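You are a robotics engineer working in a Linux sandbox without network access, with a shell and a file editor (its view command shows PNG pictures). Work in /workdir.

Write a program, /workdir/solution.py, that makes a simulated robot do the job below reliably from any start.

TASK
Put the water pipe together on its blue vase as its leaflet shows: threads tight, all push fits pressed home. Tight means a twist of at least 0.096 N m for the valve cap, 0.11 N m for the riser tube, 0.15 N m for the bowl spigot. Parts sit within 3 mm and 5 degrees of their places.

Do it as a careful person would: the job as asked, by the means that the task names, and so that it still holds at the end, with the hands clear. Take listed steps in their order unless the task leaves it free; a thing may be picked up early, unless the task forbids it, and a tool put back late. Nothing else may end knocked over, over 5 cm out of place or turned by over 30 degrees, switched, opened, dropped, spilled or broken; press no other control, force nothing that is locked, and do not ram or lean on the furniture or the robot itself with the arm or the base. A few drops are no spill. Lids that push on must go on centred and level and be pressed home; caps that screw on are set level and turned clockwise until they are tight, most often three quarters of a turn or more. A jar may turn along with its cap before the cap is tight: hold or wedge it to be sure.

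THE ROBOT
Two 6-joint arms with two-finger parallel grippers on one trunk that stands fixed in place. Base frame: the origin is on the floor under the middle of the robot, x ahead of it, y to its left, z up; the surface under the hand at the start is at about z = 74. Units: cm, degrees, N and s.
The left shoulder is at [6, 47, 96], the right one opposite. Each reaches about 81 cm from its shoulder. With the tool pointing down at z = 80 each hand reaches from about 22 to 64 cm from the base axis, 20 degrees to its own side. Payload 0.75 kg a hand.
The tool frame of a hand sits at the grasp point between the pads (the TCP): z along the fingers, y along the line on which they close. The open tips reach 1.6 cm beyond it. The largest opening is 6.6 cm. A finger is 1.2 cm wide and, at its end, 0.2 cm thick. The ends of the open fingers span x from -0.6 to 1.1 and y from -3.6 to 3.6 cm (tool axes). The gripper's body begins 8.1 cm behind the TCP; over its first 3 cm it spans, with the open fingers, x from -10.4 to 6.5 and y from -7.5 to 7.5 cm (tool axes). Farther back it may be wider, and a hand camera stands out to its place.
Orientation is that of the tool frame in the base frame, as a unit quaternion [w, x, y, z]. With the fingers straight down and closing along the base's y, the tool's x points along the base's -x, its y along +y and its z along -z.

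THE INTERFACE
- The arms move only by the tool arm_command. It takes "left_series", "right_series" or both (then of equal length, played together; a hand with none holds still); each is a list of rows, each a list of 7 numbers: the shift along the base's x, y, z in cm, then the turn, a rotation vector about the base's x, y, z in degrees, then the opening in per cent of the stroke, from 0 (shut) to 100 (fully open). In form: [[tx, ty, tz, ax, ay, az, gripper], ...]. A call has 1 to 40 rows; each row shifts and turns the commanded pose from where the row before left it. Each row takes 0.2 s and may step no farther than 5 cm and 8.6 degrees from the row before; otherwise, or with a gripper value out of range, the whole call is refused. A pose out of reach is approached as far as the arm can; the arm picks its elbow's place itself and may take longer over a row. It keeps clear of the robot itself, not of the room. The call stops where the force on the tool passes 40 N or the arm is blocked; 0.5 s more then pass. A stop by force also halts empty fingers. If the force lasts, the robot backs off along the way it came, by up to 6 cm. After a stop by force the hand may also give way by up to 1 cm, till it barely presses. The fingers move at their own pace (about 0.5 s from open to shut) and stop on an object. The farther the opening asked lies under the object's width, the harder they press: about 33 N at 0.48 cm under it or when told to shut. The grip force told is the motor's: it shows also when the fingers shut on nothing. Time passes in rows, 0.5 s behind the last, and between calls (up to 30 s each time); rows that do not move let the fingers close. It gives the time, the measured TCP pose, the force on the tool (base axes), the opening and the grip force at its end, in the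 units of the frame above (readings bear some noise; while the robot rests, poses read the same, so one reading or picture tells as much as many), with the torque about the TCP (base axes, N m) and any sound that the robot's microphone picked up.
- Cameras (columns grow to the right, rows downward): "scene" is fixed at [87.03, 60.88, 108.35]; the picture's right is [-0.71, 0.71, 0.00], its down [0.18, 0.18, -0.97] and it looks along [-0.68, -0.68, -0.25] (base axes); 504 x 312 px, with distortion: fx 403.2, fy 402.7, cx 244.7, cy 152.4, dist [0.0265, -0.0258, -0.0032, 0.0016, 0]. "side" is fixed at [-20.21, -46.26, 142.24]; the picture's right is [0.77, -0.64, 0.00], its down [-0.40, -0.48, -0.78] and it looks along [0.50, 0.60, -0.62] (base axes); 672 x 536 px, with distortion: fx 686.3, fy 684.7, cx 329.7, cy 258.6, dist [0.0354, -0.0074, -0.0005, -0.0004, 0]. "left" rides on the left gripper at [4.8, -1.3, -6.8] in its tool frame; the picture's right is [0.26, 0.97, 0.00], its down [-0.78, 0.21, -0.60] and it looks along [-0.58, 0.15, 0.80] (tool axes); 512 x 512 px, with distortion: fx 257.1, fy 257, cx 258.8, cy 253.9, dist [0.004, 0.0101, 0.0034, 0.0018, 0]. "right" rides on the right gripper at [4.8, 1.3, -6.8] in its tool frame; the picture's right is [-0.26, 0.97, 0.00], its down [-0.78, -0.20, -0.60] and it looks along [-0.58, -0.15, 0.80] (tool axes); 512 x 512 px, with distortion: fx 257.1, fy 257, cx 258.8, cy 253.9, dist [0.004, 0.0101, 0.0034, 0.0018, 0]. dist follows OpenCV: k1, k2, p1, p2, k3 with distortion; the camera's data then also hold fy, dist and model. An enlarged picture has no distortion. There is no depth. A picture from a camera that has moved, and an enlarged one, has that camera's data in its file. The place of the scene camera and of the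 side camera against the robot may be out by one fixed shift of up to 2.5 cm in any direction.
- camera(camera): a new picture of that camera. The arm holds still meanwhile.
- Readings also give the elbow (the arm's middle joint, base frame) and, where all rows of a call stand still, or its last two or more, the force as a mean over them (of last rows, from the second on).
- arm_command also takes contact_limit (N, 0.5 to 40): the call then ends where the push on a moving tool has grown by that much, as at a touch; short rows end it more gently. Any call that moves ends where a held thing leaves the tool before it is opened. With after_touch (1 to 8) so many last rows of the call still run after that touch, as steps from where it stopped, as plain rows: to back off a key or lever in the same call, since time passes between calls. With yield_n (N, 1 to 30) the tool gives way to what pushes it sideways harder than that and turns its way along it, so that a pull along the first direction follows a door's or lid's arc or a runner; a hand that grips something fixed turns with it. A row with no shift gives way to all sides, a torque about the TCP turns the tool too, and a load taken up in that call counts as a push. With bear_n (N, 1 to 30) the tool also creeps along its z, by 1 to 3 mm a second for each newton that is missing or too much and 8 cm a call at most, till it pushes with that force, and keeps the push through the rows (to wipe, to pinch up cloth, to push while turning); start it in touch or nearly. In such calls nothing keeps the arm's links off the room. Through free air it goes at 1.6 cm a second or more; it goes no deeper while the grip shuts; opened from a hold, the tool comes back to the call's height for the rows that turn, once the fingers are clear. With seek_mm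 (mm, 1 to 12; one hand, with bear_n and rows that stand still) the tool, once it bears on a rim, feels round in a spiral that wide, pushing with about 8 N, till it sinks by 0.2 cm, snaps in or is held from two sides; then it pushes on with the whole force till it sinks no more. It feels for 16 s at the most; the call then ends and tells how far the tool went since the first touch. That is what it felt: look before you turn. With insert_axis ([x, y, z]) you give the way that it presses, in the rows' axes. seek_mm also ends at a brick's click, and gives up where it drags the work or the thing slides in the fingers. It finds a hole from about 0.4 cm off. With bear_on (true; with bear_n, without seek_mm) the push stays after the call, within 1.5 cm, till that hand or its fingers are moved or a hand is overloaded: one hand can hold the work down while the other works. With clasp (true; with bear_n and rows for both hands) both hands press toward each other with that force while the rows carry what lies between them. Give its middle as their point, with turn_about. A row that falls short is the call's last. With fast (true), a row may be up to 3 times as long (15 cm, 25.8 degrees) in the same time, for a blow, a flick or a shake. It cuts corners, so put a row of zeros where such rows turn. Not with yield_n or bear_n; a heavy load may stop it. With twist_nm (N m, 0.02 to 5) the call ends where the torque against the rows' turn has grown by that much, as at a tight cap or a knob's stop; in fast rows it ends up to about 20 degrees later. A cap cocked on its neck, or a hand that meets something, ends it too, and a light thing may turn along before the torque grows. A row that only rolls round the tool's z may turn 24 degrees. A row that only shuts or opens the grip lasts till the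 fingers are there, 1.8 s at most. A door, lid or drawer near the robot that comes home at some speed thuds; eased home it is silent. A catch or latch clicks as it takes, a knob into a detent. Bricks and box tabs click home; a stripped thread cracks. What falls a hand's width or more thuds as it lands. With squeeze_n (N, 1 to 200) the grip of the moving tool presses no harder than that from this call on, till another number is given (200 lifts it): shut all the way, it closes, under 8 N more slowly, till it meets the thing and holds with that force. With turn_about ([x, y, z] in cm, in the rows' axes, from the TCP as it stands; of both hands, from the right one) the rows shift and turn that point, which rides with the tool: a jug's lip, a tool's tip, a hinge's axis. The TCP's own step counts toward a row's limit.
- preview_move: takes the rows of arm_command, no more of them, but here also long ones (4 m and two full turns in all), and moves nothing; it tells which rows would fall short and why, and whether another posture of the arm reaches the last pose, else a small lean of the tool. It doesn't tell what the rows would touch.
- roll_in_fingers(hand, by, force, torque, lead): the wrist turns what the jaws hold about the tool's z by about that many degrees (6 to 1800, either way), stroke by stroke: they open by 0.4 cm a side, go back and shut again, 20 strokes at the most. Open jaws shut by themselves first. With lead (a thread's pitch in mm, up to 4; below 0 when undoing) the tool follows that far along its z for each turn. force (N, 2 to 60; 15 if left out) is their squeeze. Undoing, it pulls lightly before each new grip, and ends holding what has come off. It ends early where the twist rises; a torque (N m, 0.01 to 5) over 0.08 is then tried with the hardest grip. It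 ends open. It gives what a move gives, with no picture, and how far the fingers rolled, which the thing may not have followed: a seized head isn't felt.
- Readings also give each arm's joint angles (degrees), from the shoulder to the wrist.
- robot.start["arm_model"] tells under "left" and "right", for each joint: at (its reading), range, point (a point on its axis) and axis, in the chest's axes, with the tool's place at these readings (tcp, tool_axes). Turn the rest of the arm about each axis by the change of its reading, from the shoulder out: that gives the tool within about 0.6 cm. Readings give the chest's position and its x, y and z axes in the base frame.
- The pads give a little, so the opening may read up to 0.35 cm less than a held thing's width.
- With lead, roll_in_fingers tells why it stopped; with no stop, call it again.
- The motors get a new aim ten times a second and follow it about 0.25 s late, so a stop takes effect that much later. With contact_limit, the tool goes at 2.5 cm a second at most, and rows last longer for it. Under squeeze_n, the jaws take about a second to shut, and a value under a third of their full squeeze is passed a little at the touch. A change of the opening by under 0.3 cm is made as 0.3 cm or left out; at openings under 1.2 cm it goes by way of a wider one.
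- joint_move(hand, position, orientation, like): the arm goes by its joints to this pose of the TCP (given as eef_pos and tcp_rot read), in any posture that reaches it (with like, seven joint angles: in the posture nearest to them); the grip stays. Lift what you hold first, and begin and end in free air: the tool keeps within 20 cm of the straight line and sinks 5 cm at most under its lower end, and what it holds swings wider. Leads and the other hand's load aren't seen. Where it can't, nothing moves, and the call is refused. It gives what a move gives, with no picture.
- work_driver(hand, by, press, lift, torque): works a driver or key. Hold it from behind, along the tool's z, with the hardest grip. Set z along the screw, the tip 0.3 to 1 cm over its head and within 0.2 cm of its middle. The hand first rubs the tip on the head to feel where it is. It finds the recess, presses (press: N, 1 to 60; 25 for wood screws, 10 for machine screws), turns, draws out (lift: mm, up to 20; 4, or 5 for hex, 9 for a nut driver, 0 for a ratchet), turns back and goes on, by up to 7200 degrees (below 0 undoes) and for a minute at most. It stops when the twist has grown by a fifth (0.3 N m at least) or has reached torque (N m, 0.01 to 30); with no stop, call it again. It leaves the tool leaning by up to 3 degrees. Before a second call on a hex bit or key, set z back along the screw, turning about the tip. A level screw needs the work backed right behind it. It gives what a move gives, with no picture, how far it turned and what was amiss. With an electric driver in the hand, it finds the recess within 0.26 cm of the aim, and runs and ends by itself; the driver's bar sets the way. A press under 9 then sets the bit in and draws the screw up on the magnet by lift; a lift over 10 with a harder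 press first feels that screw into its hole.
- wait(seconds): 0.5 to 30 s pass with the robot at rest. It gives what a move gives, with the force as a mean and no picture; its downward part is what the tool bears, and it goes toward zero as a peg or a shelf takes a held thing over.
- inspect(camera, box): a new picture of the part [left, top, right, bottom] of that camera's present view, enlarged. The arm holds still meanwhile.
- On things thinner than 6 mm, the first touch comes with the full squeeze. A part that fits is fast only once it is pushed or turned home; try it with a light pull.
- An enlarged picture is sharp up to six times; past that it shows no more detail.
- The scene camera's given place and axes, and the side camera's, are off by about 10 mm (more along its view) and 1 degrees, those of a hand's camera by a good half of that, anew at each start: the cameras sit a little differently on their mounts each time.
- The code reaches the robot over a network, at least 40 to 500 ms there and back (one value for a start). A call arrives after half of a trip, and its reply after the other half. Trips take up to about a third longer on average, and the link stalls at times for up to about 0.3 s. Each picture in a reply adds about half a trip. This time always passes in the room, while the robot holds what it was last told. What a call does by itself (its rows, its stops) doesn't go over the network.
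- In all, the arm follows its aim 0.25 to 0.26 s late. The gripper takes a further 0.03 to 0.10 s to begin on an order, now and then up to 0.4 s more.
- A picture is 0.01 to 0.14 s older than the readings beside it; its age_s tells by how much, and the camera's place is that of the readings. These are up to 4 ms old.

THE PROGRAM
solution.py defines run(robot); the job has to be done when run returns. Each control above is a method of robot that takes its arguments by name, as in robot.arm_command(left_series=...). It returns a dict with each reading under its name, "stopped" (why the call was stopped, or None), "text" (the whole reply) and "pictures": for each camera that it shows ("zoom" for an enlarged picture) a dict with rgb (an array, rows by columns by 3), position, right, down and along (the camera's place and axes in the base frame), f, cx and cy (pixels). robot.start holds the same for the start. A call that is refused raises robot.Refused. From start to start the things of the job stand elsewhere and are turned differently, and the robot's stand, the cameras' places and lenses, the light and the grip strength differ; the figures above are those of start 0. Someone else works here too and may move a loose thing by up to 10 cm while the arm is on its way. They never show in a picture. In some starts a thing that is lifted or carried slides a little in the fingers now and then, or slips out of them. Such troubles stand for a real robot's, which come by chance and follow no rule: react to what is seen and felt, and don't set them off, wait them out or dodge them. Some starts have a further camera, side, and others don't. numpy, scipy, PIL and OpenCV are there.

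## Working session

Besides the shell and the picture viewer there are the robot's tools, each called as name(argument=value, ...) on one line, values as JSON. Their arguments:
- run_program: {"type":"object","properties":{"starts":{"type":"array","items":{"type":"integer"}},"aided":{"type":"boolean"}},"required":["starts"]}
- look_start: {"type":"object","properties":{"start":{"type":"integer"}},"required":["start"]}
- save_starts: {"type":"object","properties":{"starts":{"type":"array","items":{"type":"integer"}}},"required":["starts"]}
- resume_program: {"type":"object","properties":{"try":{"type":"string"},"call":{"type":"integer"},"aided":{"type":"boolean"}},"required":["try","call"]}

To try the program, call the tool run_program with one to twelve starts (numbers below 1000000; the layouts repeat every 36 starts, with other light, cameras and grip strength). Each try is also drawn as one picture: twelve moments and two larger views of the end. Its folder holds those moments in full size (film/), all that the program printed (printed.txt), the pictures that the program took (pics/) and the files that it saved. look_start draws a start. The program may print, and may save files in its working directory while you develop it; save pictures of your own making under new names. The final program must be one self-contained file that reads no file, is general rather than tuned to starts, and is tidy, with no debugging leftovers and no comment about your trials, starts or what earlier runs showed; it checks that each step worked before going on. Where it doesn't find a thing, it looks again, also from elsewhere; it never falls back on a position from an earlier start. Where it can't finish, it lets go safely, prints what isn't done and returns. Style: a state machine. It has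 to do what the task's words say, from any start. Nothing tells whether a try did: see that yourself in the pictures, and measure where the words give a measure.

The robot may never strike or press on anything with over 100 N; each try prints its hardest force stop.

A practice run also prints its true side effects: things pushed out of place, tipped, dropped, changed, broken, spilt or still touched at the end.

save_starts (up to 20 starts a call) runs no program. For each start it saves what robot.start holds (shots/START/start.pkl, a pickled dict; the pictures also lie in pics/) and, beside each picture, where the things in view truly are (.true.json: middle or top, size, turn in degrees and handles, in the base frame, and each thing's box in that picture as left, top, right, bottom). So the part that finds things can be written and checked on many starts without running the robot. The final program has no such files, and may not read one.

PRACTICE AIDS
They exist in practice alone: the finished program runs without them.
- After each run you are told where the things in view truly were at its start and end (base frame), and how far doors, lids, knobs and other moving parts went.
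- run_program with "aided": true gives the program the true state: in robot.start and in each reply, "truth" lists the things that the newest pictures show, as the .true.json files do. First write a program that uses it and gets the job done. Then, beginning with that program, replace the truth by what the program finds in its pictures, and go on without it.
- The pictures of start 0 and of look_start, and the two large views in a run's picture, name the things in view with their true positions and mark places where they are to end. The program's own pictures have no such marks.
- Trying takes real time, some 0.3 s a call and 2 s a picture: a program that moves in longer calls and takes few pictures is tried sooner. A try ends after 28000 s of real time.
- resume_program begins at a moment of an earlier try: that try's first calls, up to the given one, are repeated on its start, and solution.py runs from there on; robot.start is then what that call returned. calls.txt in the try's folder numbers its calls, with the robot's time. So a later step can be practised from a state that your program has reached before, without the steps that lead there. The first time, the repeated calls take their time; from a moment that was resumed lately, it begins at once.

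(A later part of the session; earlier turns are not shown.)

```bash
cd /workdir/dev; cat src/h_plan*
```

```text
# ---------------------------------------------------------------- the leaflet's steps, and ways to hold the parts

class Step:
    """A part's seat on the part under it, how far above the seat the two meet, and how it is made fast.

    The fingertips can press on the part at a (height, opening), and a push fit then snaps home.
    A thread is turned by a pinch at a (height, width) and needs a torque (N m).
    """

    def __init__(self, name, onto, seat, entry, offset=0.0, stem=0.0, press=None, snaps=False, torque=None, pinch=None):
        self.name, self.onto, self.entry, self.mouth = name, onto, entry, entry + stem
        self.press, self.snaps, self.torque, self.pinch = press, snaps, torque, pinch
        self.seat = Pose(p=(offset, 0, seat))


STEPS = [
    Step("white seal", "vase", 8.9, 1.6, press=(2.5, 4.3), snaps=True),
    Step("hub", "white seal", -6.0, 1.82, stem=6.68, press=(10.6, 3.8), snaps=True),
    Step("ball", "hub", 10.7, 1.22, -PORT),
    Step("black seal", "hub", 11.11, 1.0, PORT, press=(1.8, 1.6), snaps=True),
    Step("valve cap", "hub", 10.77, 1.15, -PORT, torque=0.096, pinch=(0.6, 2.58)),
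    Step("hose spigot", "black seal", 0.5, 1.3, press=(4.1, 0.0), snaps=True),
    Step("riser", "hub", 10.78, 0.67, press=(1.5, 1.7), torque=0.11, pinch=(0.45, 2.79)),
    Step("collar", "riser", 1.5, 6.9, press=(2.6, 1.5)),
    Step("bead", "riser", 4.1, 4.3, press=(3.0, 1.55)),
    Step("dish", "riser", 7.1, 1.3, press=(0.26, 1.6)),
    Step("bowl spigot", "riser", 7.5, 0.9, press=(1.3, 2.05), torque=0.15, pinch=(0.45, 2.7)),
    Step("orange seal", "bowl spigot", 1.3, 1.5, press=(0.79, 2.6), snaps=True),
    Step("head", "orange seal", 0.79, 1.21, press=(3.7, 0.0), snaps=True),
    Step("lid", "head", 4.5, 0.7, press=(1.6, 2.5)),
]
HUB, OFF_AXIS, HEAD = STEPS[1], STEPS[2:6], STEPS[12]

# Places to pinch: the point (x, z) on the part, its width there, the slope of the wall (degrees), and how far
# a soft part is squashed to hold it. A cone can only be pinched at its foot (z = 0), with the fingertips on the table.
HOLDS = {
    "vase": [(0, 9.4, 5.27)],
    "white seal": [(2.18, 2.15, 0.95), (1.91, 0.4, 0.43)],
    "hub": [(PORT, 11.55, 2.3), (-PORT, 11.5, 1.78), (4.6, 9.7, 2.4), (-4.6, 9.7, 2.4), (0, 9.8, 5.19), (0, 7.55, 3.38)],
    "ball": [(0, 0.8, 1.2)],
    "black seal": [(0, 1.6, 2.3, 0, 0.16), (0, 0.3, 1.62, 0, 0.16)],
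    "valve cap": [(0, 1.4, 2.58), (0, 0.5, 2.58)],
    "hose spigot": [(0, 3.35, 1.34), (0, 1.7, 1.88)],
    "riser": [(0, 3.0, 1.0), (0, 6.6, 1.0), (0, 1.0, 2.79), (0, 0.45, 2.79)],
    "collar": [(0, 0, 3.57)],
    "bead": [(0, 1.7, 3.8)],
    "dish": [(5.5, 1.05, 0.25, 33)],
    "bowl spigot": [(0, 2.2, 1.58), (0, 0.7, 2.7)],
    "orange seal": [(0, 1.6, 2.35, 0, 0.2), (0, 0.4, 3.19, 0, 0.2)],
    "head": [(0, 4.55, 5.37), (0, 0.9, 3.57)],
    "lid": [(0, 2.8, 1.77), (0, 0.8, 5.6)],
}
AMPLE, SCANT = 1.5, 0.9
SPINS = [Pose(rot(EZ * spin)) for spin in range(0, 360, 15)]
# The far corners (x, y toward the middle, z) of the boxes that the robot keeps clear round its trunk and a shoulder.
TRUNK = np.array([[17.7, 99.0, 85.3], [15.0, -33.0, 92.0]])
CLUTTER = 5.0  # How high other things on the bench are taken to be.
PARK = np.array([10.0, -25.0, 105.0, 0.0, 100.0, 0.0])


def on_tiptoe(R, z):
    """The tool's pose with these axes in which the lowest edge of the fingertips is at this height on a part's axis."""
    return Pose(R, z * EZ - R @ [PINCH[0] - np.clip(1.4 * R[2, 0], -0.35, 0.35), 0, TIP])


class Grip:
    """The tool's pose in a part's frame, the part's width there, and the openings that let it in and hold it."""

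    rank, low = 0.0, False

    def __init__(self, pose, width, play, closing=0.0):
        self.pose, self.width, self.opening, self.closing = pose, width, min(width + play, Arm.STROKE), closing

    def holds(self, width):
        """Whether fingers that came to rest this far apart have the part as planned."""
        return abs(width - (self.closing or self.width - 0.15)) < 0.5 if self.width else width > 0.3

    @classmethod
    def on(cls, R, play, x, z, width, slope=0, squash=None):
        R = rot(EY * slope) @ R
        grip = cls(Pose(R, [x, 0, z] - R @ PINCH), width, play, width - squash if squash else 0.0)
        if z == 0:
            grip.pose, grip.low = on_tiptoe(R, 0.13 + 0.2 * abs(R[2, 0])), True
        return grip

    def at(self, pose):
        return Grip(pose @ self.pose, self.width, self.opening - self.width)

    def gap(self, body):
        """The least gap to the part's own points as the hand comes in and the fingers begin to close."""
        stages = [(back, hand_balls(self.opening)) for back in (0, 0.7, 1.5, 3)] + [(0, hand_balls(self.width + 0.7))]
        return min((body.query(backed(self.pose, back) @ balls[:, :3])[0] - balls[:, 3]).min() for back, balls in stages)


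@functools.lru_cache(None)
def grips(name, play):
    """The grips on a part, each ranked by its place and by the play that the open fingers leave."""
    body, found = cKDTree(SHAPES[name].surface(0.15)[0]), []
    for rank, hold in enumerate(HOLDS[name]):
        spins = range(0, 360, 30) if name == "hub" else (90, -90) if hold[0] else (0,)
        for spin, tilt in itertools.product(spins, range(-168, 181, 12 if play == AMPLE else 6)):
            grip = Grip.on(tool_axes(spin, tilt), play, *hold)
            if grip.gap(body) > 0.21:
                grip.rank = rank * (0.3 if name == "hub" else 1.5) + 5 * (AMPLE - play)
                found.append(grip)
    return found


def bite(points, normals, tool):
    """How surely (1 at best) the pads would hold a surface if they closed at about this pose, and how far apart."""
    (x, y, z), facing = (tool.inv @ points).T, normals @ tool.R[:, 1]
    squares, widths = [], []
    for aside, deeper in ((0, 0), (0.3, 0), (-0.3, 0), (0, 0.25), (0, -0.25)):
        between = (abs(x - PINCH[0] - aside) < 0.45) & (abs(z - TIP + 0.55 - deeper) < 0.5) & (abs(y) < Arm.STROKE / 2)
        if between.sum() < 6:
            return 0.0, 0.0
        low, high = y[between].min(), y[between].max()
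        squares.append(min(facing[between & (y > high - 0.1)].max(), -facing[between & (y < low + 0.1)].min()))
        widths.append(high - low)
    return min(squares) - np.ptp(widths) / 3, widths[0]


def alike(name, pose, every):
    """The poses that are the same to a thing as this one; for one that stands, at every so many degrees."""
    if not SHAPES[name].round:
        return [pose]
    plain = Pose(rot(EZ * heading(pose.axis)) @ rot(EY * angle(pose.axis, EZ)), pose.p)
    if abs(pose.axis[2]) > 0.7:
        return [plain @ Pose(rot(EZ * spin)) for spin in range(0, 360, every)]
    return [plain @ Pose(rot(EZ * (side + spin))) for side in (0, 180) for spin in (-45, -36, *range(-30, 31, 5), 36, 45)]


def backed(tool, distance):
    return tool.shifted(-distance * tool.axis)


# ---------------------------------------------------------------- planning postures and routes

@functools.lru_cache(60)
def hand_balls(width):
    """Balls (x, y, z, radius) that cover the hand at this opening."""
    half = [(x, width / 2 + 0.08 + 0.27 * h, TIP - h, 0.08 + 0.17 * h) for h in (0.1, 0.6, 1.2, 2.0, 3.0, 4.2)
            for x in np.linspace(-0.1 - 0.25 * h, 0.76 + 0.08 * h, 3)]
    half += [(x, width / 2 + 1.5, z, 1.15) for x in (-1.7, 0, 1.7) for z in (-4.4, -6.2)]
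    half += [(x, y, -8.5, 2.0) for x in (-1.1, 1.1) for y in (1.2, 3.7, 6.2)]
    half += [(4.9, 1.1, -7.5, 2.3), (-4.3, 1.0, -9.3, 1.7), (-5.5, 0.5, -12, 3.2), (-8.2, 0.5, -12, 3.2)]
    return np.vstack([half, np.multiply(half, [1, -1, 1, 1]), [(0, 0, z, 4.0) for z in (-12.5, -16, -19.5)]])


def arm_balls(tool, q, balls):
    """The middles and radii of the balls round the hand and the forearm, for a stack of postures."""
    R, tcp, elbow, wrist, _ = tool.model.chain(q)
    forearm = elbow[:, None] + (wrist - elbow)[:, None] * np.linspace(0.2, 0.9, 7)[:, None]
    middles = np.concatenate([balls[:, :3] @ R.transpose(0, 2, 1) + tcp[:, None], forearm], 1)
    return tool.base.local @ middles, np.r_[balls[:, 3], np.full(7, 3.8)]


def cloud(name, pose):
    shape = SHAPES[name]
    return pose @ shape.surface(0.4 if shape.radius < 15 else 1.2)[0]


class Space:
    """The room that an arm has among the things and the furniture."""

    def __init__(self, world, arm, floor, reserved, unless):
        self.world, self.arm, self.tool, self.floor = world, arm, arm.tool, floor
        things = [thing for thing in world.things.values() if thing.known or thing.base.name == "vase" and thing.sightings]
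        points = [cloud(thing.name, thing.pose) for thing in things if thing not in (*unless, arm.held)]
        self.tree = cKDTree(np.vstack([*points, *reserved, np.zeros((1, 3))]), balanced_tree=False)
        self.clutter = world.chart.away(world.chart.clutter())

    def balls(self):
        """The balls round the hand as it is now, and round what it holds."""
        hand = hand_balls(round(max(self.arm.width, self.arm.opening), 1))
        if not self.arm.held:
            return hand
        load = self.arm.held.local @ self.arm.held.shape.surface(1.0)[0]
        return np.vstack([hand, np.c_[load, np.full(len(load), 0.2)]])

    def gaps(self, q, balls):
        """For each posture, the least gap between the arm and the room."""
        points, radii = arm_balls(self.tool, q, balls)
        z = points[..., 2]
        things = np.minimum(self.tree.query(points, distance_upper_bound=6.5)[0], 6.5)
        as_read = arm_balls(self.tool, q - self.tool.errors[0], balls)[0]
        trunk = norm(np.maximum((self.tool.base.local.inv @ as_read)[:, :, None] * [1, self.tool.model.side, 1] - TRUNK, 0),
                     axis=-1).min(-1)
        clutter = np.hypot(self.world.chart.read(self.clutter, points), np.maximum(z - TABLE - CLUTTER, 0))
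        floor = z - self.floor - radii
        return np.min([things - radii, trunk - radii, floor + 0.5, 4 * floor - 0.3, np.maximum(clutter - radii, 0.25)], (0, 2))

    def apart(self, q, balls):
        """For each posture, the least gap to the other arm, where it is and where it is about to be."""
        other = self.arm.other
        theirs, sizes = arm_balls(other.tool, np.array([other.tool.q, *other.claims]), hand_balls(round(other.width)))
        points, radii = arm_balls(self.tool, q, balls)
        distance, nearest = cKDTree(theirs.reshape(-1, 3)).query(points, 3)
        return (distance - sizes[nearest % len(sizes)] - radii[:, None]).min((1, 2))

    def strain(self, q, room):
        """What a posture costs for being near a joint's limit, a straight wrist or a straight arm."""
        cost = 10 / (abs(room) + 1.5) + 4 * np.exp(-(q[:, 4] / 14) ** 2) + (q[:, 3] / 80) ** 2 + (q[:, 5] / 160) ** 4
        straight = 10 * np.exp((math.degrees(self.tool.model.crank) + 10 - q[:, 2]) / 14)
        return np.where(room > 0, cost + straight, np.inf)

    def rate(self, tools, opening, rise, shut=None):
        """What it costs to work at each of these tool poses, to back away from it and to rise from it."""
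        balls = hand_balls(round(opening, 1))
        if shut:
            closed = hand_balls(round(shut, 1))
            balls = np.vstack([balls, closed[abs(closed[:, 2] + 3) < 2]])
        R, p = np.array([tool.R for tool in tools]), np.array([tool.p for tool in tools])
        there = self.tool.solve(R, p)
        solved = [there] + [self.tool.solve(R, p + shift, there[0]) for shift in (-2 * R[..., 2], -5 * R[..., 2], rise * EZ)]
        cost = np.max([self.strain(q, room) for q, room in solved], 0)
        for failed in self.arm.failures:
            cost += 4 * np.exp(-norm(p - failed.p, axis=1) / 3 - norm(R - failed.R, axis=(1, 2)) ** 2)
        gap = np.full(len(tools), 1.8)
        for q, _ in solved:
            some = np.isfinite(cost) & (gap > 0.08)
            gap[some] = np.minimum(gap[some], self.gaps(q[some], balls))
        return np.where(gap > 0.08, cost + 1.2 / np.maximum(gap, 0.08), np.inf)

    def route(self, goal, margin):
        """Postures that lead to the goal and, away from their ends, keep a margin to everything; or None."""
        start, balls, random = self.tool.q, self.balls(), np.random.default_rng(int(10 * margin))
        nodes = [start, goal]
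        for q in (start, goal):
            pose = self.tool.at(q)
            aside = random.uniform([-9, -9, 0], [9, 9, 22], (8 if margin > 1.9 else 24, 3))
            for shift in (4 * EZ, 9 * EZ, 15 * EZ, -6 * pose.axis, -12 * pose.axis, *aside):
                raised, room = self.tool.solve(pose.R, pose.p + shift, q)
                nodes += [raised] * int(room > 0)
        for share, back, bend in random.uniform([-0.2, 5, -10], [1.2, 50, 35], (30, 3)):
            between = start + (goal - start) * np.clip(share + random.normal(0, 0.2, 6), 0, 1)
            nodes.append(np.clip(between + [0, -back, bend, 0, (back - bend) / 2, 0], *(self.tool.model.limits + [6, -6]).T))
        nodes = np.array(nodes)
        nodes = nodes[np.r_[True, True, self.gaps(nodes[2:], balls) > 0]]
        ends = np.minimum(self.gaps(nodes[:2], balls), self.apart(nodes[:2], balls) - 1)
        tips = self.tool.model.chain(nodes[:2])[1]

        def clear(a, b):
            q = np.linspace(a, b, int(abs(b - a) @ [1.0, 1.0, 0.8, 0.3, 0.4, 0.2] / (margin + 0.5)) + 3)
            need = (ends - 0.25 + 0.07 * margin * norm(self.tool.model.chain(q)[1][:, None] - tips, axis=-1)).min(1)
            return (np.minimum(self.gaps(q, balls), self.apart(q, balls) - 1) >= np.minimum(need, margin)).all()

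        lengths = norm((nodes[:, None] - nodes) * [1, 1, 1, 0.6, 0.6, 0.4], axis=-1) + 6
        tried = set()
        while True:
            before = dijkstra(lengths, indices=0, return_predecessors=True)[1]
            if before[1] < 0:
                return None
            path = [1]
            while path[0]:
                path.insert(0, before[path[0]])
            for edge in set(zip(path, path[1:])) - tried:
                tried.add(edge)
                lengths[edge] *= clear(*nodes[list(edge)])
            if all(lengths[edge] for edge in zip(path, path[1:])):
                return nodes[path[1:]]

    def viewpoint(self, points, distances, slopes, worth):
        """The posture from which the camera best sees these points; worth(sight, distance) rates a line of sight."""
        target, gaze = points.mean(0), swing([-0.2, 0, 1], EZ)
        lines = list(itertools.product(range(0, 360, 15), slopes))
        R = np.array([tool_axes(azimuth, 90 - slope) for azimuth, slope in lines])
        line, roll, distance = np.array(list(itertools.product(range(len(lines)), range(5), distances))).T
        sight = R[line, :, 2]
        R = R[line] @ turns(2, np.radians(60.0 * (roll - 2))) @ gaze
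        eyes = target - sight * distance[:, None]
        q, room = self.tool.solve(R, eyes - R @ self.tool.mount.p)
        cost = 0.5 * self.strain(q, room - 2) + norm(q - self.tool.q, axis=1) / 150 - worth(sight, distance)
        other, balls = self.arm.other, self.balls()
        screens = [(shape, other.tool.pose) for shape in (HAND, *fingers(round(other.width, 2)))]
        screens += [(thing.shape, thing.pose) for thing in self.world.known()]

        @functools.lru_cache(None)
        def hidden_share(k):
            eye = Pose(p=eyes[line == k][0]).inv
            near = [(shape, eye @ pose) for shape, pose in screens if in_line(
                SHAPES["white seal"], eye @ Pose(p=target), shape, eye @ pose)]
            return hidden(eye @ points, near).mean()

        best = np.inf, None
        for i in np.argsort(cost):
            if cost[i] >= best[0] - 1.0:
                break
            total = cost[i] + 5 * hidden_share(line[i])
            if total < best[0] and self.apart(q[[i]], balls)[0] > 3 and self.gaps(q[[i]], balls)[0] > 2.2:
                best = total, q[i]
        return best[1]

    def ways(self, choice, poses, rise, balance=None):
        """For each grip of a choice that will do, the best of these poses of a part at which to take it or to let it go.

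        A heavy part pivots in the fingers if its point of balance lies far to the side of the line on which they close.
        """
        found, up = [], np.array([pose.R[2] for pose in poses])
        for grip in choice:
            lean = up @ grip.pose.R
            askew = abs(lean[:, 1]) - abs(grip.pose.R[2, 1])
            some = np.flatnonzero((lean[:, 2] < 0.25) & (askew < 0.75))
            if len(some):
                cost = self.rate([poses[i] @ grip.pose for i in some], grip.opening, rise, grip.width) + grip.rank / 2
                tilt = np.degrees(np.arccos(np.minimum(-lean[some, 2], 1)))
                cost += tilt / 30 + np.maximum(tilt - 66, 0) / 6 + 5 * abs(askew[some])
                if balance is not None:
                    cost += (up[some] @ cross(balance - grip.pose @ PINCH, grip.pose.R[:, 1]) / 2) ** 6
                found.append(Way(cost.min(), self.arm, grip, poses[some[cost.argmin()]]))
        return sorted((way for way in found if way.cost < np.inf), key=first)

    def nips(self, thing):
        """The ways to get any bit of a part between the fingertips, if only well enough to drag it; a cone is not squeezed."""
        spots = [(x, 0, z) for x, z, *_ in HOLDS[thing.name]] + [z * EZ for z in np.arange(0.7, thing.shape.height, 1.4)]
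        ahead, found = heading(thing.middle - self.tool.model.shoulder), []
        axes = [tool_axes(ahead + aside, tilt, roll) for aside in range(-56, 57, 8)
                for tilt in (0, 12, 24, *range(34, 63, 4)) for roll in range(-90, 91, 15)]
        for spot in np.maximum(thing.pose @ np.array(spots), [-np.inf, -np.inf, TABLE + 0.65]):
            tools = [Pose(R, spot - R @ (PINCH + 0.1 * EZ)) for R in axes]
            for opening in (2.8, 4.4, Arm.STROKE):
                costs = self.rate(tools, opening, 1.0)
                for i in np.argsort(costs)[:min(60, np.isfinite(costs).sum())]:
                    square, width = bite(*thing.shape.surface(0.15), thing.pose.inv @ tools[i])
                    grip = Grip(thing.pose.inv @ tools[i], 0.0, opening, width * (thing.name == "collar"))
                    if square > 0.4:
                        found.append(Way(costs[i] + 25 * (1 - square) + 4 * abs(tools[i].R[2, 1]), self.arm, grip, thing.pose))
        return found


Way = collections.namedtuple("Way", "cost arm grip pose")


class Errand:
    """An arm takes a part at one pose and brings it to another, where the other arm's errand may begin."""

    def __init__(self, thing, pick, put, onward=None):
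        self.thing, self.arm, self.grip, self.start, self.goal = thing, pick.arm, pick.grip, pick.pose, put.pose
        self.onward, self.cost = onward, pick.cost + put.cost + (onward.cost + 2 if onward else 0)


def hands_gap(one, other):
    """The room between two hands as they come to these grips and close, less an allowance that grows toward the wrists."""
    balls = [np.vstack([hand_balls(grip.width), hand_balls(grip.opening), hand_balls(grip.opening) - [0, 0, 2, 0]])
             for grip in (one, other)]
    sizes = [each[:, 3] + 0.08 * (TIP - each[:, 2]) for each in balls]
    return (cdist(one.pose @ balls[0][:, :3], other.pose @ balls[1][:, :3]) - sizes[0][:, None] - sizes[1]).min()


@functools.lru_cache(4000)
def spin_between(name, giver, taker):
    """The turn of a part about its axis that leaves most room between two hands with these grips, or None."""
    gap, spin = max(((hands_gap(giver, taker.at(spin)), spin) for spin in SPINS[::3 if SHAPES[name].round else 24]), key=first)
    return spin if gap > 0.25 else None


def meeting(thing, spaces, pick, put):
    """The errand in which one hand passes a part to the other in free air, or None."""
    spin = spin_between(thing.name, pick.grip, put.grip)
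    if spin is None:
        return None
    tools = {pick.arm: pick.grip.pose, put.arm: spin @ put.grip.pose}
    facing = swing(tools[pick.arm].axis - tools[put.arm].axis, put.arm.model.shoulder - pick.arm.model.shoulder)
    R = np.array([rot([pitch, 0, yaw]) @ rot(EY * roll) @ facing
                  for pitch, yaw, roll in itertools.product((-20, 0, 20), (-25, 0, 25), range(0, 360, 20))])
    spots = np.array(list(itertools.product((27, 35, 43), (-20, -10, 0, 10, 20), (TABLE + 12, TABLE + 20))), float)
    R, spots = np.tile(R, (len(spots), 1, 1)), np.repeat(spots, len(R), 0)
    p, cost, postures = spots - R @ thing.pivot, (spots[:, 2] - TABLE) / 12, {}
    for arm, tool in tools.items():
        postures[arm], room = arm.tool.solve(R @ tool.R, p + R @ tool.p)
        cost = cost + spaces[arm].strain(postures[arm], room - 6)
    for i in np.argsort(cost)[:min(60, (cost < 12).sum())]:
        poses = Pose(R[i], p[i]), Pose(R[i], p[i]) @ spin
        if spaces[pick.arm].tree.query(cloud(thing.name, poses[0]), distance_upper_bound=3)[0].min() > 3:
            give, take = (Way(spaces[way.arm].rate([pose @ way.grip.pose], way.grip.opening, 0)[0] / 2, way.arm, way.grip, pose)
                          for way, pose in zip((pick, put), poses))
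            if give.cost + take.cost < cost[i] / 2 + 1.5:
                return Errand(thing, pick, give, Errand(thing, take, put))
    return None
```

```bash
cd /workdir/dev; cat src/f_arm*; cat q_tmp.py
```

```text
# ---------------------------------------------------------------- moving an arm

class Trouble(Exception):
    """A step did not work out; the message tells what was seen or felt."""


class Arm:
    """Drives one arm to true postures, allowing for the give (degrees per N m) and the drag in its joints."""

    STROKE = 6.6
    GIVE = np.array([0.3, 0.155, 0.17, 0.7, 0.35, 1.0])
    DRAG = np.array([0.27, 0.1, 0.08, 0.1, 0.1, 0.28])
    DRAG_UNDER_LOAD = np.array([0.0, 0.08, 0.08, 0.0, 0.0, 0.0])

    def __init__(self, robot, belief, sounds, hand):
        self.robot, self.sounds, self.hand, self.other = robot, sounds, hand, None
        self.model = Kinematics(robot.start, hand)
        motors = self.read(robot.start)
        self.lens = View.of(robot.start["pictures"][hand])
        self.cast = self.lens.prevailing()
        self.tool = Tool(belief, self.model, motors, self.model.forward(motors).inv @ self.lens.pose)
        self.sense, self.opening, self.held, self.steadies = np.zeros(6), self.STROKE, None, False
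        self.claims, self.failures = [], []
        self.aim = self.lead(motors)

    @property
    def busy(self):
        return bool(self.held or self.steadies)

    def read(self, reply):
        self.width, self.force = reply[self.hand + "_width"], np.array(reply[self.hand + "_force"])
        self.torque = np.array(reply[self.hand + "_wrist_torque"])
        axes = Rotation.from_quat(np.roll(reply[self.hand + "_tcp_rot"], -1)).as_matrix()
        motors = np.array(reply[self.hand + "_joint angles"])[Kinematics.MOVING]
        return self.model.refined(motors, 0.03, Pose(axes, reply[self.hand + "_eef_pos"]), (0.02, 0.06))

    def listen(self, reply):
        self.sounds.update(re.findall("snap|pop", str(reply.get("heard"))))
        return reply

    def heed(self, reply):
        for arm in (self, self.other):
            arm.tool.follow(arm.read(reply))
        self.listen(reply)
        for arm in (self, self.other):
            if arm.held and f"({arm.hand} hand): the held thing left" in str(reply["stopped"]):
                thing, arm.held = arm.held, None
                thing.put(thing.pose, variances(0.3, 3.0))
                thing.trust = 0.0
                raise Trouble(f"the {thing.name} slipped out of the {arm.hand} hand")
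        return reply

    def picture(self, box=None):
        if box is None:
            view = View.of(self.listen(self.robot.camera(camera=self.hand))["pictures"][self.hand])
        else:
            view = View.of(self.listen(self.robot.inspect(camera=self.hand, box=box))["pictures"]["zoom"])
        view.cast = self.cast
        self.tool.follow(self.model.refined(self.tool.motors, 0.2, view.pose @ self.tool.mount.inv, (0.01, 0.03)))
        return view

    def box_round(self, point, radius):
        """The square of the camera's picture that shows a ball in the room."""
        uv = self.lens.project(self.tool.camera.pose.inv @ point + radius * np.vstack([np.eye(3), -np.eye(3)]))
        half = int(np.clip(0.55 * np.ptp(uv, axis=0).max(), 43, self.lens.size.min() // 2))
        u, v = np.clip(uv.mean(0), half, self.lens.size - half).astype(int).tolist()
        return [u - half, v - half, u + half, v + half]

    def lag(self, motors, push=0.0):
        """The aim that holds the motors at these angles while the tool pushes down (N), and the drag to either side."""
        borne = (WEIGHTS.get(self.held.name, 0.3) if self.held else 0.0) - push
        load = self.model.weights(motors) - 0.01 * np.degrees(borne * self.model.jacobian(motors)[2])
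        return motors - self.GIVE * load, self.DRAG + self.DRAG_UNDER_LOAD * abs(load)

    def lead(self, motors, push=0.0):
        middle, drag = self.lag(motors, push)
        return middle + self.sense * drag

    def resync(self):
        self.aim = self.lead(self.tool.motors)

    def play(self, aims, pace):
        """Takes the aim through these motor angles, at up to pace cm a row."""
        rows, before = [], self.model.forward(self.aim)
        for aim in aims:
            rates = [self.model.jacobian(q) @ (aim - self.aim) for q in np.linspace(self.aim, aim, 5)]
            count = int(max(max(norm(rate[:3]) / pace, norm(rate[3:]) / min(7.8, 8 * pace)) for rate in rates)) + 1
            shares = np.r_[np.arange(0.5 if pace > 2 else 1, count), count] / count
            for pose in map(self.model.forward, self.aim + shares[:, None] * (aim - self.aim)):
                rows.append([*difference(pose, before, np.zeros(3)).tolist(), 100 * self.opening / self.STROKE])
                before = pose
            self.aim = aim
        for start in range(0, len(rows), 40):
            reply = self.heed(self.robot.arm_command(**{self.hand + "_series": rows[start:start + 40]}))
            if reply["stopped"] or "can't take that pose" in reply["text"]:
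                self.resync()
                return reply["stopped"]
        return None

    def move(self, postures, pace=4.0, free=True, push=0.0):
        """Goes through true postures: in free air, till it has swung out, or else perhaps held up by what it touches."""
        aims, motors = [], self.tool.motors
        middle, drag = self.lag(motors, push)
        self.sense = np.clip((self.aim - middle) / drag, -1, 1)
        for goal in map(self.tool.motors_for, postures):
            sense, most = self.sense, np.minimum(0.8 + 0.3 * abs(goal - motors), 1)
            self.sense = np.clip(sense + (goal - motors) / 0.1, np.minimum(-most, sense), np.maximum(most, sense))
            if abs(sense - self.sense)[:3].max() > 1:
                aims.append(self.lead(motors, push))
            aims.append(self.lead(goal, push))
            motors = goal
        rest = 1 + int(1 + pace) if free else 1
        stopped = self.play(aims + aims[-1:] * rest, pace)
        if free:
            self.resync()
            if stopped:
                raise Trouble(f"the {self.hand} arm was stopped: {stopped}")
        return stopped

    def glide(self, pose, pace=1.0, free=True):
        """Takes the tool to a pose along a straight line."""
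        here = self.tool.pose
        shares = np.linspace(0, 1, int(norm(pose.p - here.p) / 2.5) + 2)[1:]
        solved = [self.tool.solve(step.R, step.p, self.tool.q) for step in (here.toward(pose, s) for s in shares)]
        if min(room for _, room in solved) < -4:
            raise Trouble(f"a place is beyond the reach of the {self.hand} arm")
        return self.move([q for q, _ in solved], pace, free)

    def reach(self, pose, within, point=PINCH, pace=1.0):
        """Glides to a pose and corrects, until a point of the tool is within so many cm of its place."""
        miss = pose @ point - self.tool.pose @ point
        for attempt in range(6):
            if norm(miss * [1, 1, 0.6]) < within * (1 + attempt / 8):
                break
            askew = norm(rotvec(pose.R @ self.tool.pose.R.T)) > 1.0
            self.glide(pose if askew or norm(miss) > 1.0 else self.tool.pose.shifted(miss), pace)
            before, miss = miss, pose @ point - self.tool.pose @ point
            stuck = attempt and norm(miss) > 0.2 + 1.5 * within and norm(miss - before) < 0.08
            if stuck or miss[2] < -0.4 and self.force[2] > 14:
                raise Trouble(f"the {self.hand} hand met something on its way")

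    def lean(self, pose, force):
        """Pushes straight down with about this force (N) on what holds the tool up at a pose."""
        here, below = (self.tool.motors_for(self.tool.solve(pose.R, pose.p - depth * EZ, self.tool.q)[0]) for depth in (0, 1))
        self.sense = np.clip(3 * (below - here), -1, 1) * min(force / 5, 1)
        return self.play([self.lead(here, force)] * 3, 0.5)

    def set_fingers(self, opening):
        self.opening = float(np.clip(opening, 0.0, self.STROKE))
        self.play([self.aim], 1.0)

    def spread(self):
        """Has empty fingers open during the next move, which clears the camera's view."""
        if not self.held:
            self.opening = self.STROKE
from tv import *
P=builtins.print
j=job_of('045_start168/ck_0307_take.pkl'); j.robot=R(); dry.JJ=J[0]=j
e=j.errand; arm=e.arm; tool=e.start@e.grip.pose; sp=j.space(arm,e.thing)
def low(tool,op):
    q=arm.tool.solve(tool.R,tool.p)[0]; pts,r=arm_balls(arm.tool,q[None],hand_balls(round(op,1))); pts=pts[0]
    d=j.chart.read(sp.clutter,pts); g=np.hypot(d,np.maximum(pts[:,2]-TABLE-5,0))-r; i=g.argmin()
    return pts[i].round(1),r[i],g[i].round(1),'bottom',(pts[i,2]-r[i]-TABLE).round(1)
P('chosen',low(tool,e.grip.opening))
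ps=sorted(j.picks(e.thing),key=first)
for w in ps[:12]:
    arm=w.arm; t=w.pose@w.grip.pose; P(arm.hand,round(w.cost,1),'tilt',round(angle(t.axis,-EZ)),'x',t.R[:,0].round(1),low(t,w.grip.opening))
t=j.tugging(e.thing); 
if t: arm=t.arm; P('tug',t.arm.hand,t.cost,t.goal.p,low(t.start@t.grip.pose,t.grip.opening))
j=job_of('045_start168/ck_0791_take.pkl'); j.robot=R(); dry.JJ=J[0]=j
e=j.errand; arm=e.arm; tool=e.start@e.grip.pose; sp=j.space(arm,e.thing)
for back in (5,2.2,0):
    t=backed(tool,back); q=arm.tool.solve(t.R,t.p)[0]; pts,r=arm_balls(arm.tool,q[None],hand_balls(5.1)); d,k=sp.tree.query(pts[0]); i=(d-r).argmin()
    ch=arm.model.chain(q)
    P(back,i-len(r),pts[0,i].round(1),r[i],(d-r)[i].round(2),sp.tree.data[k[i]].round(1),'elbow',ch[2],'wrist',ch[3],q.round())
```

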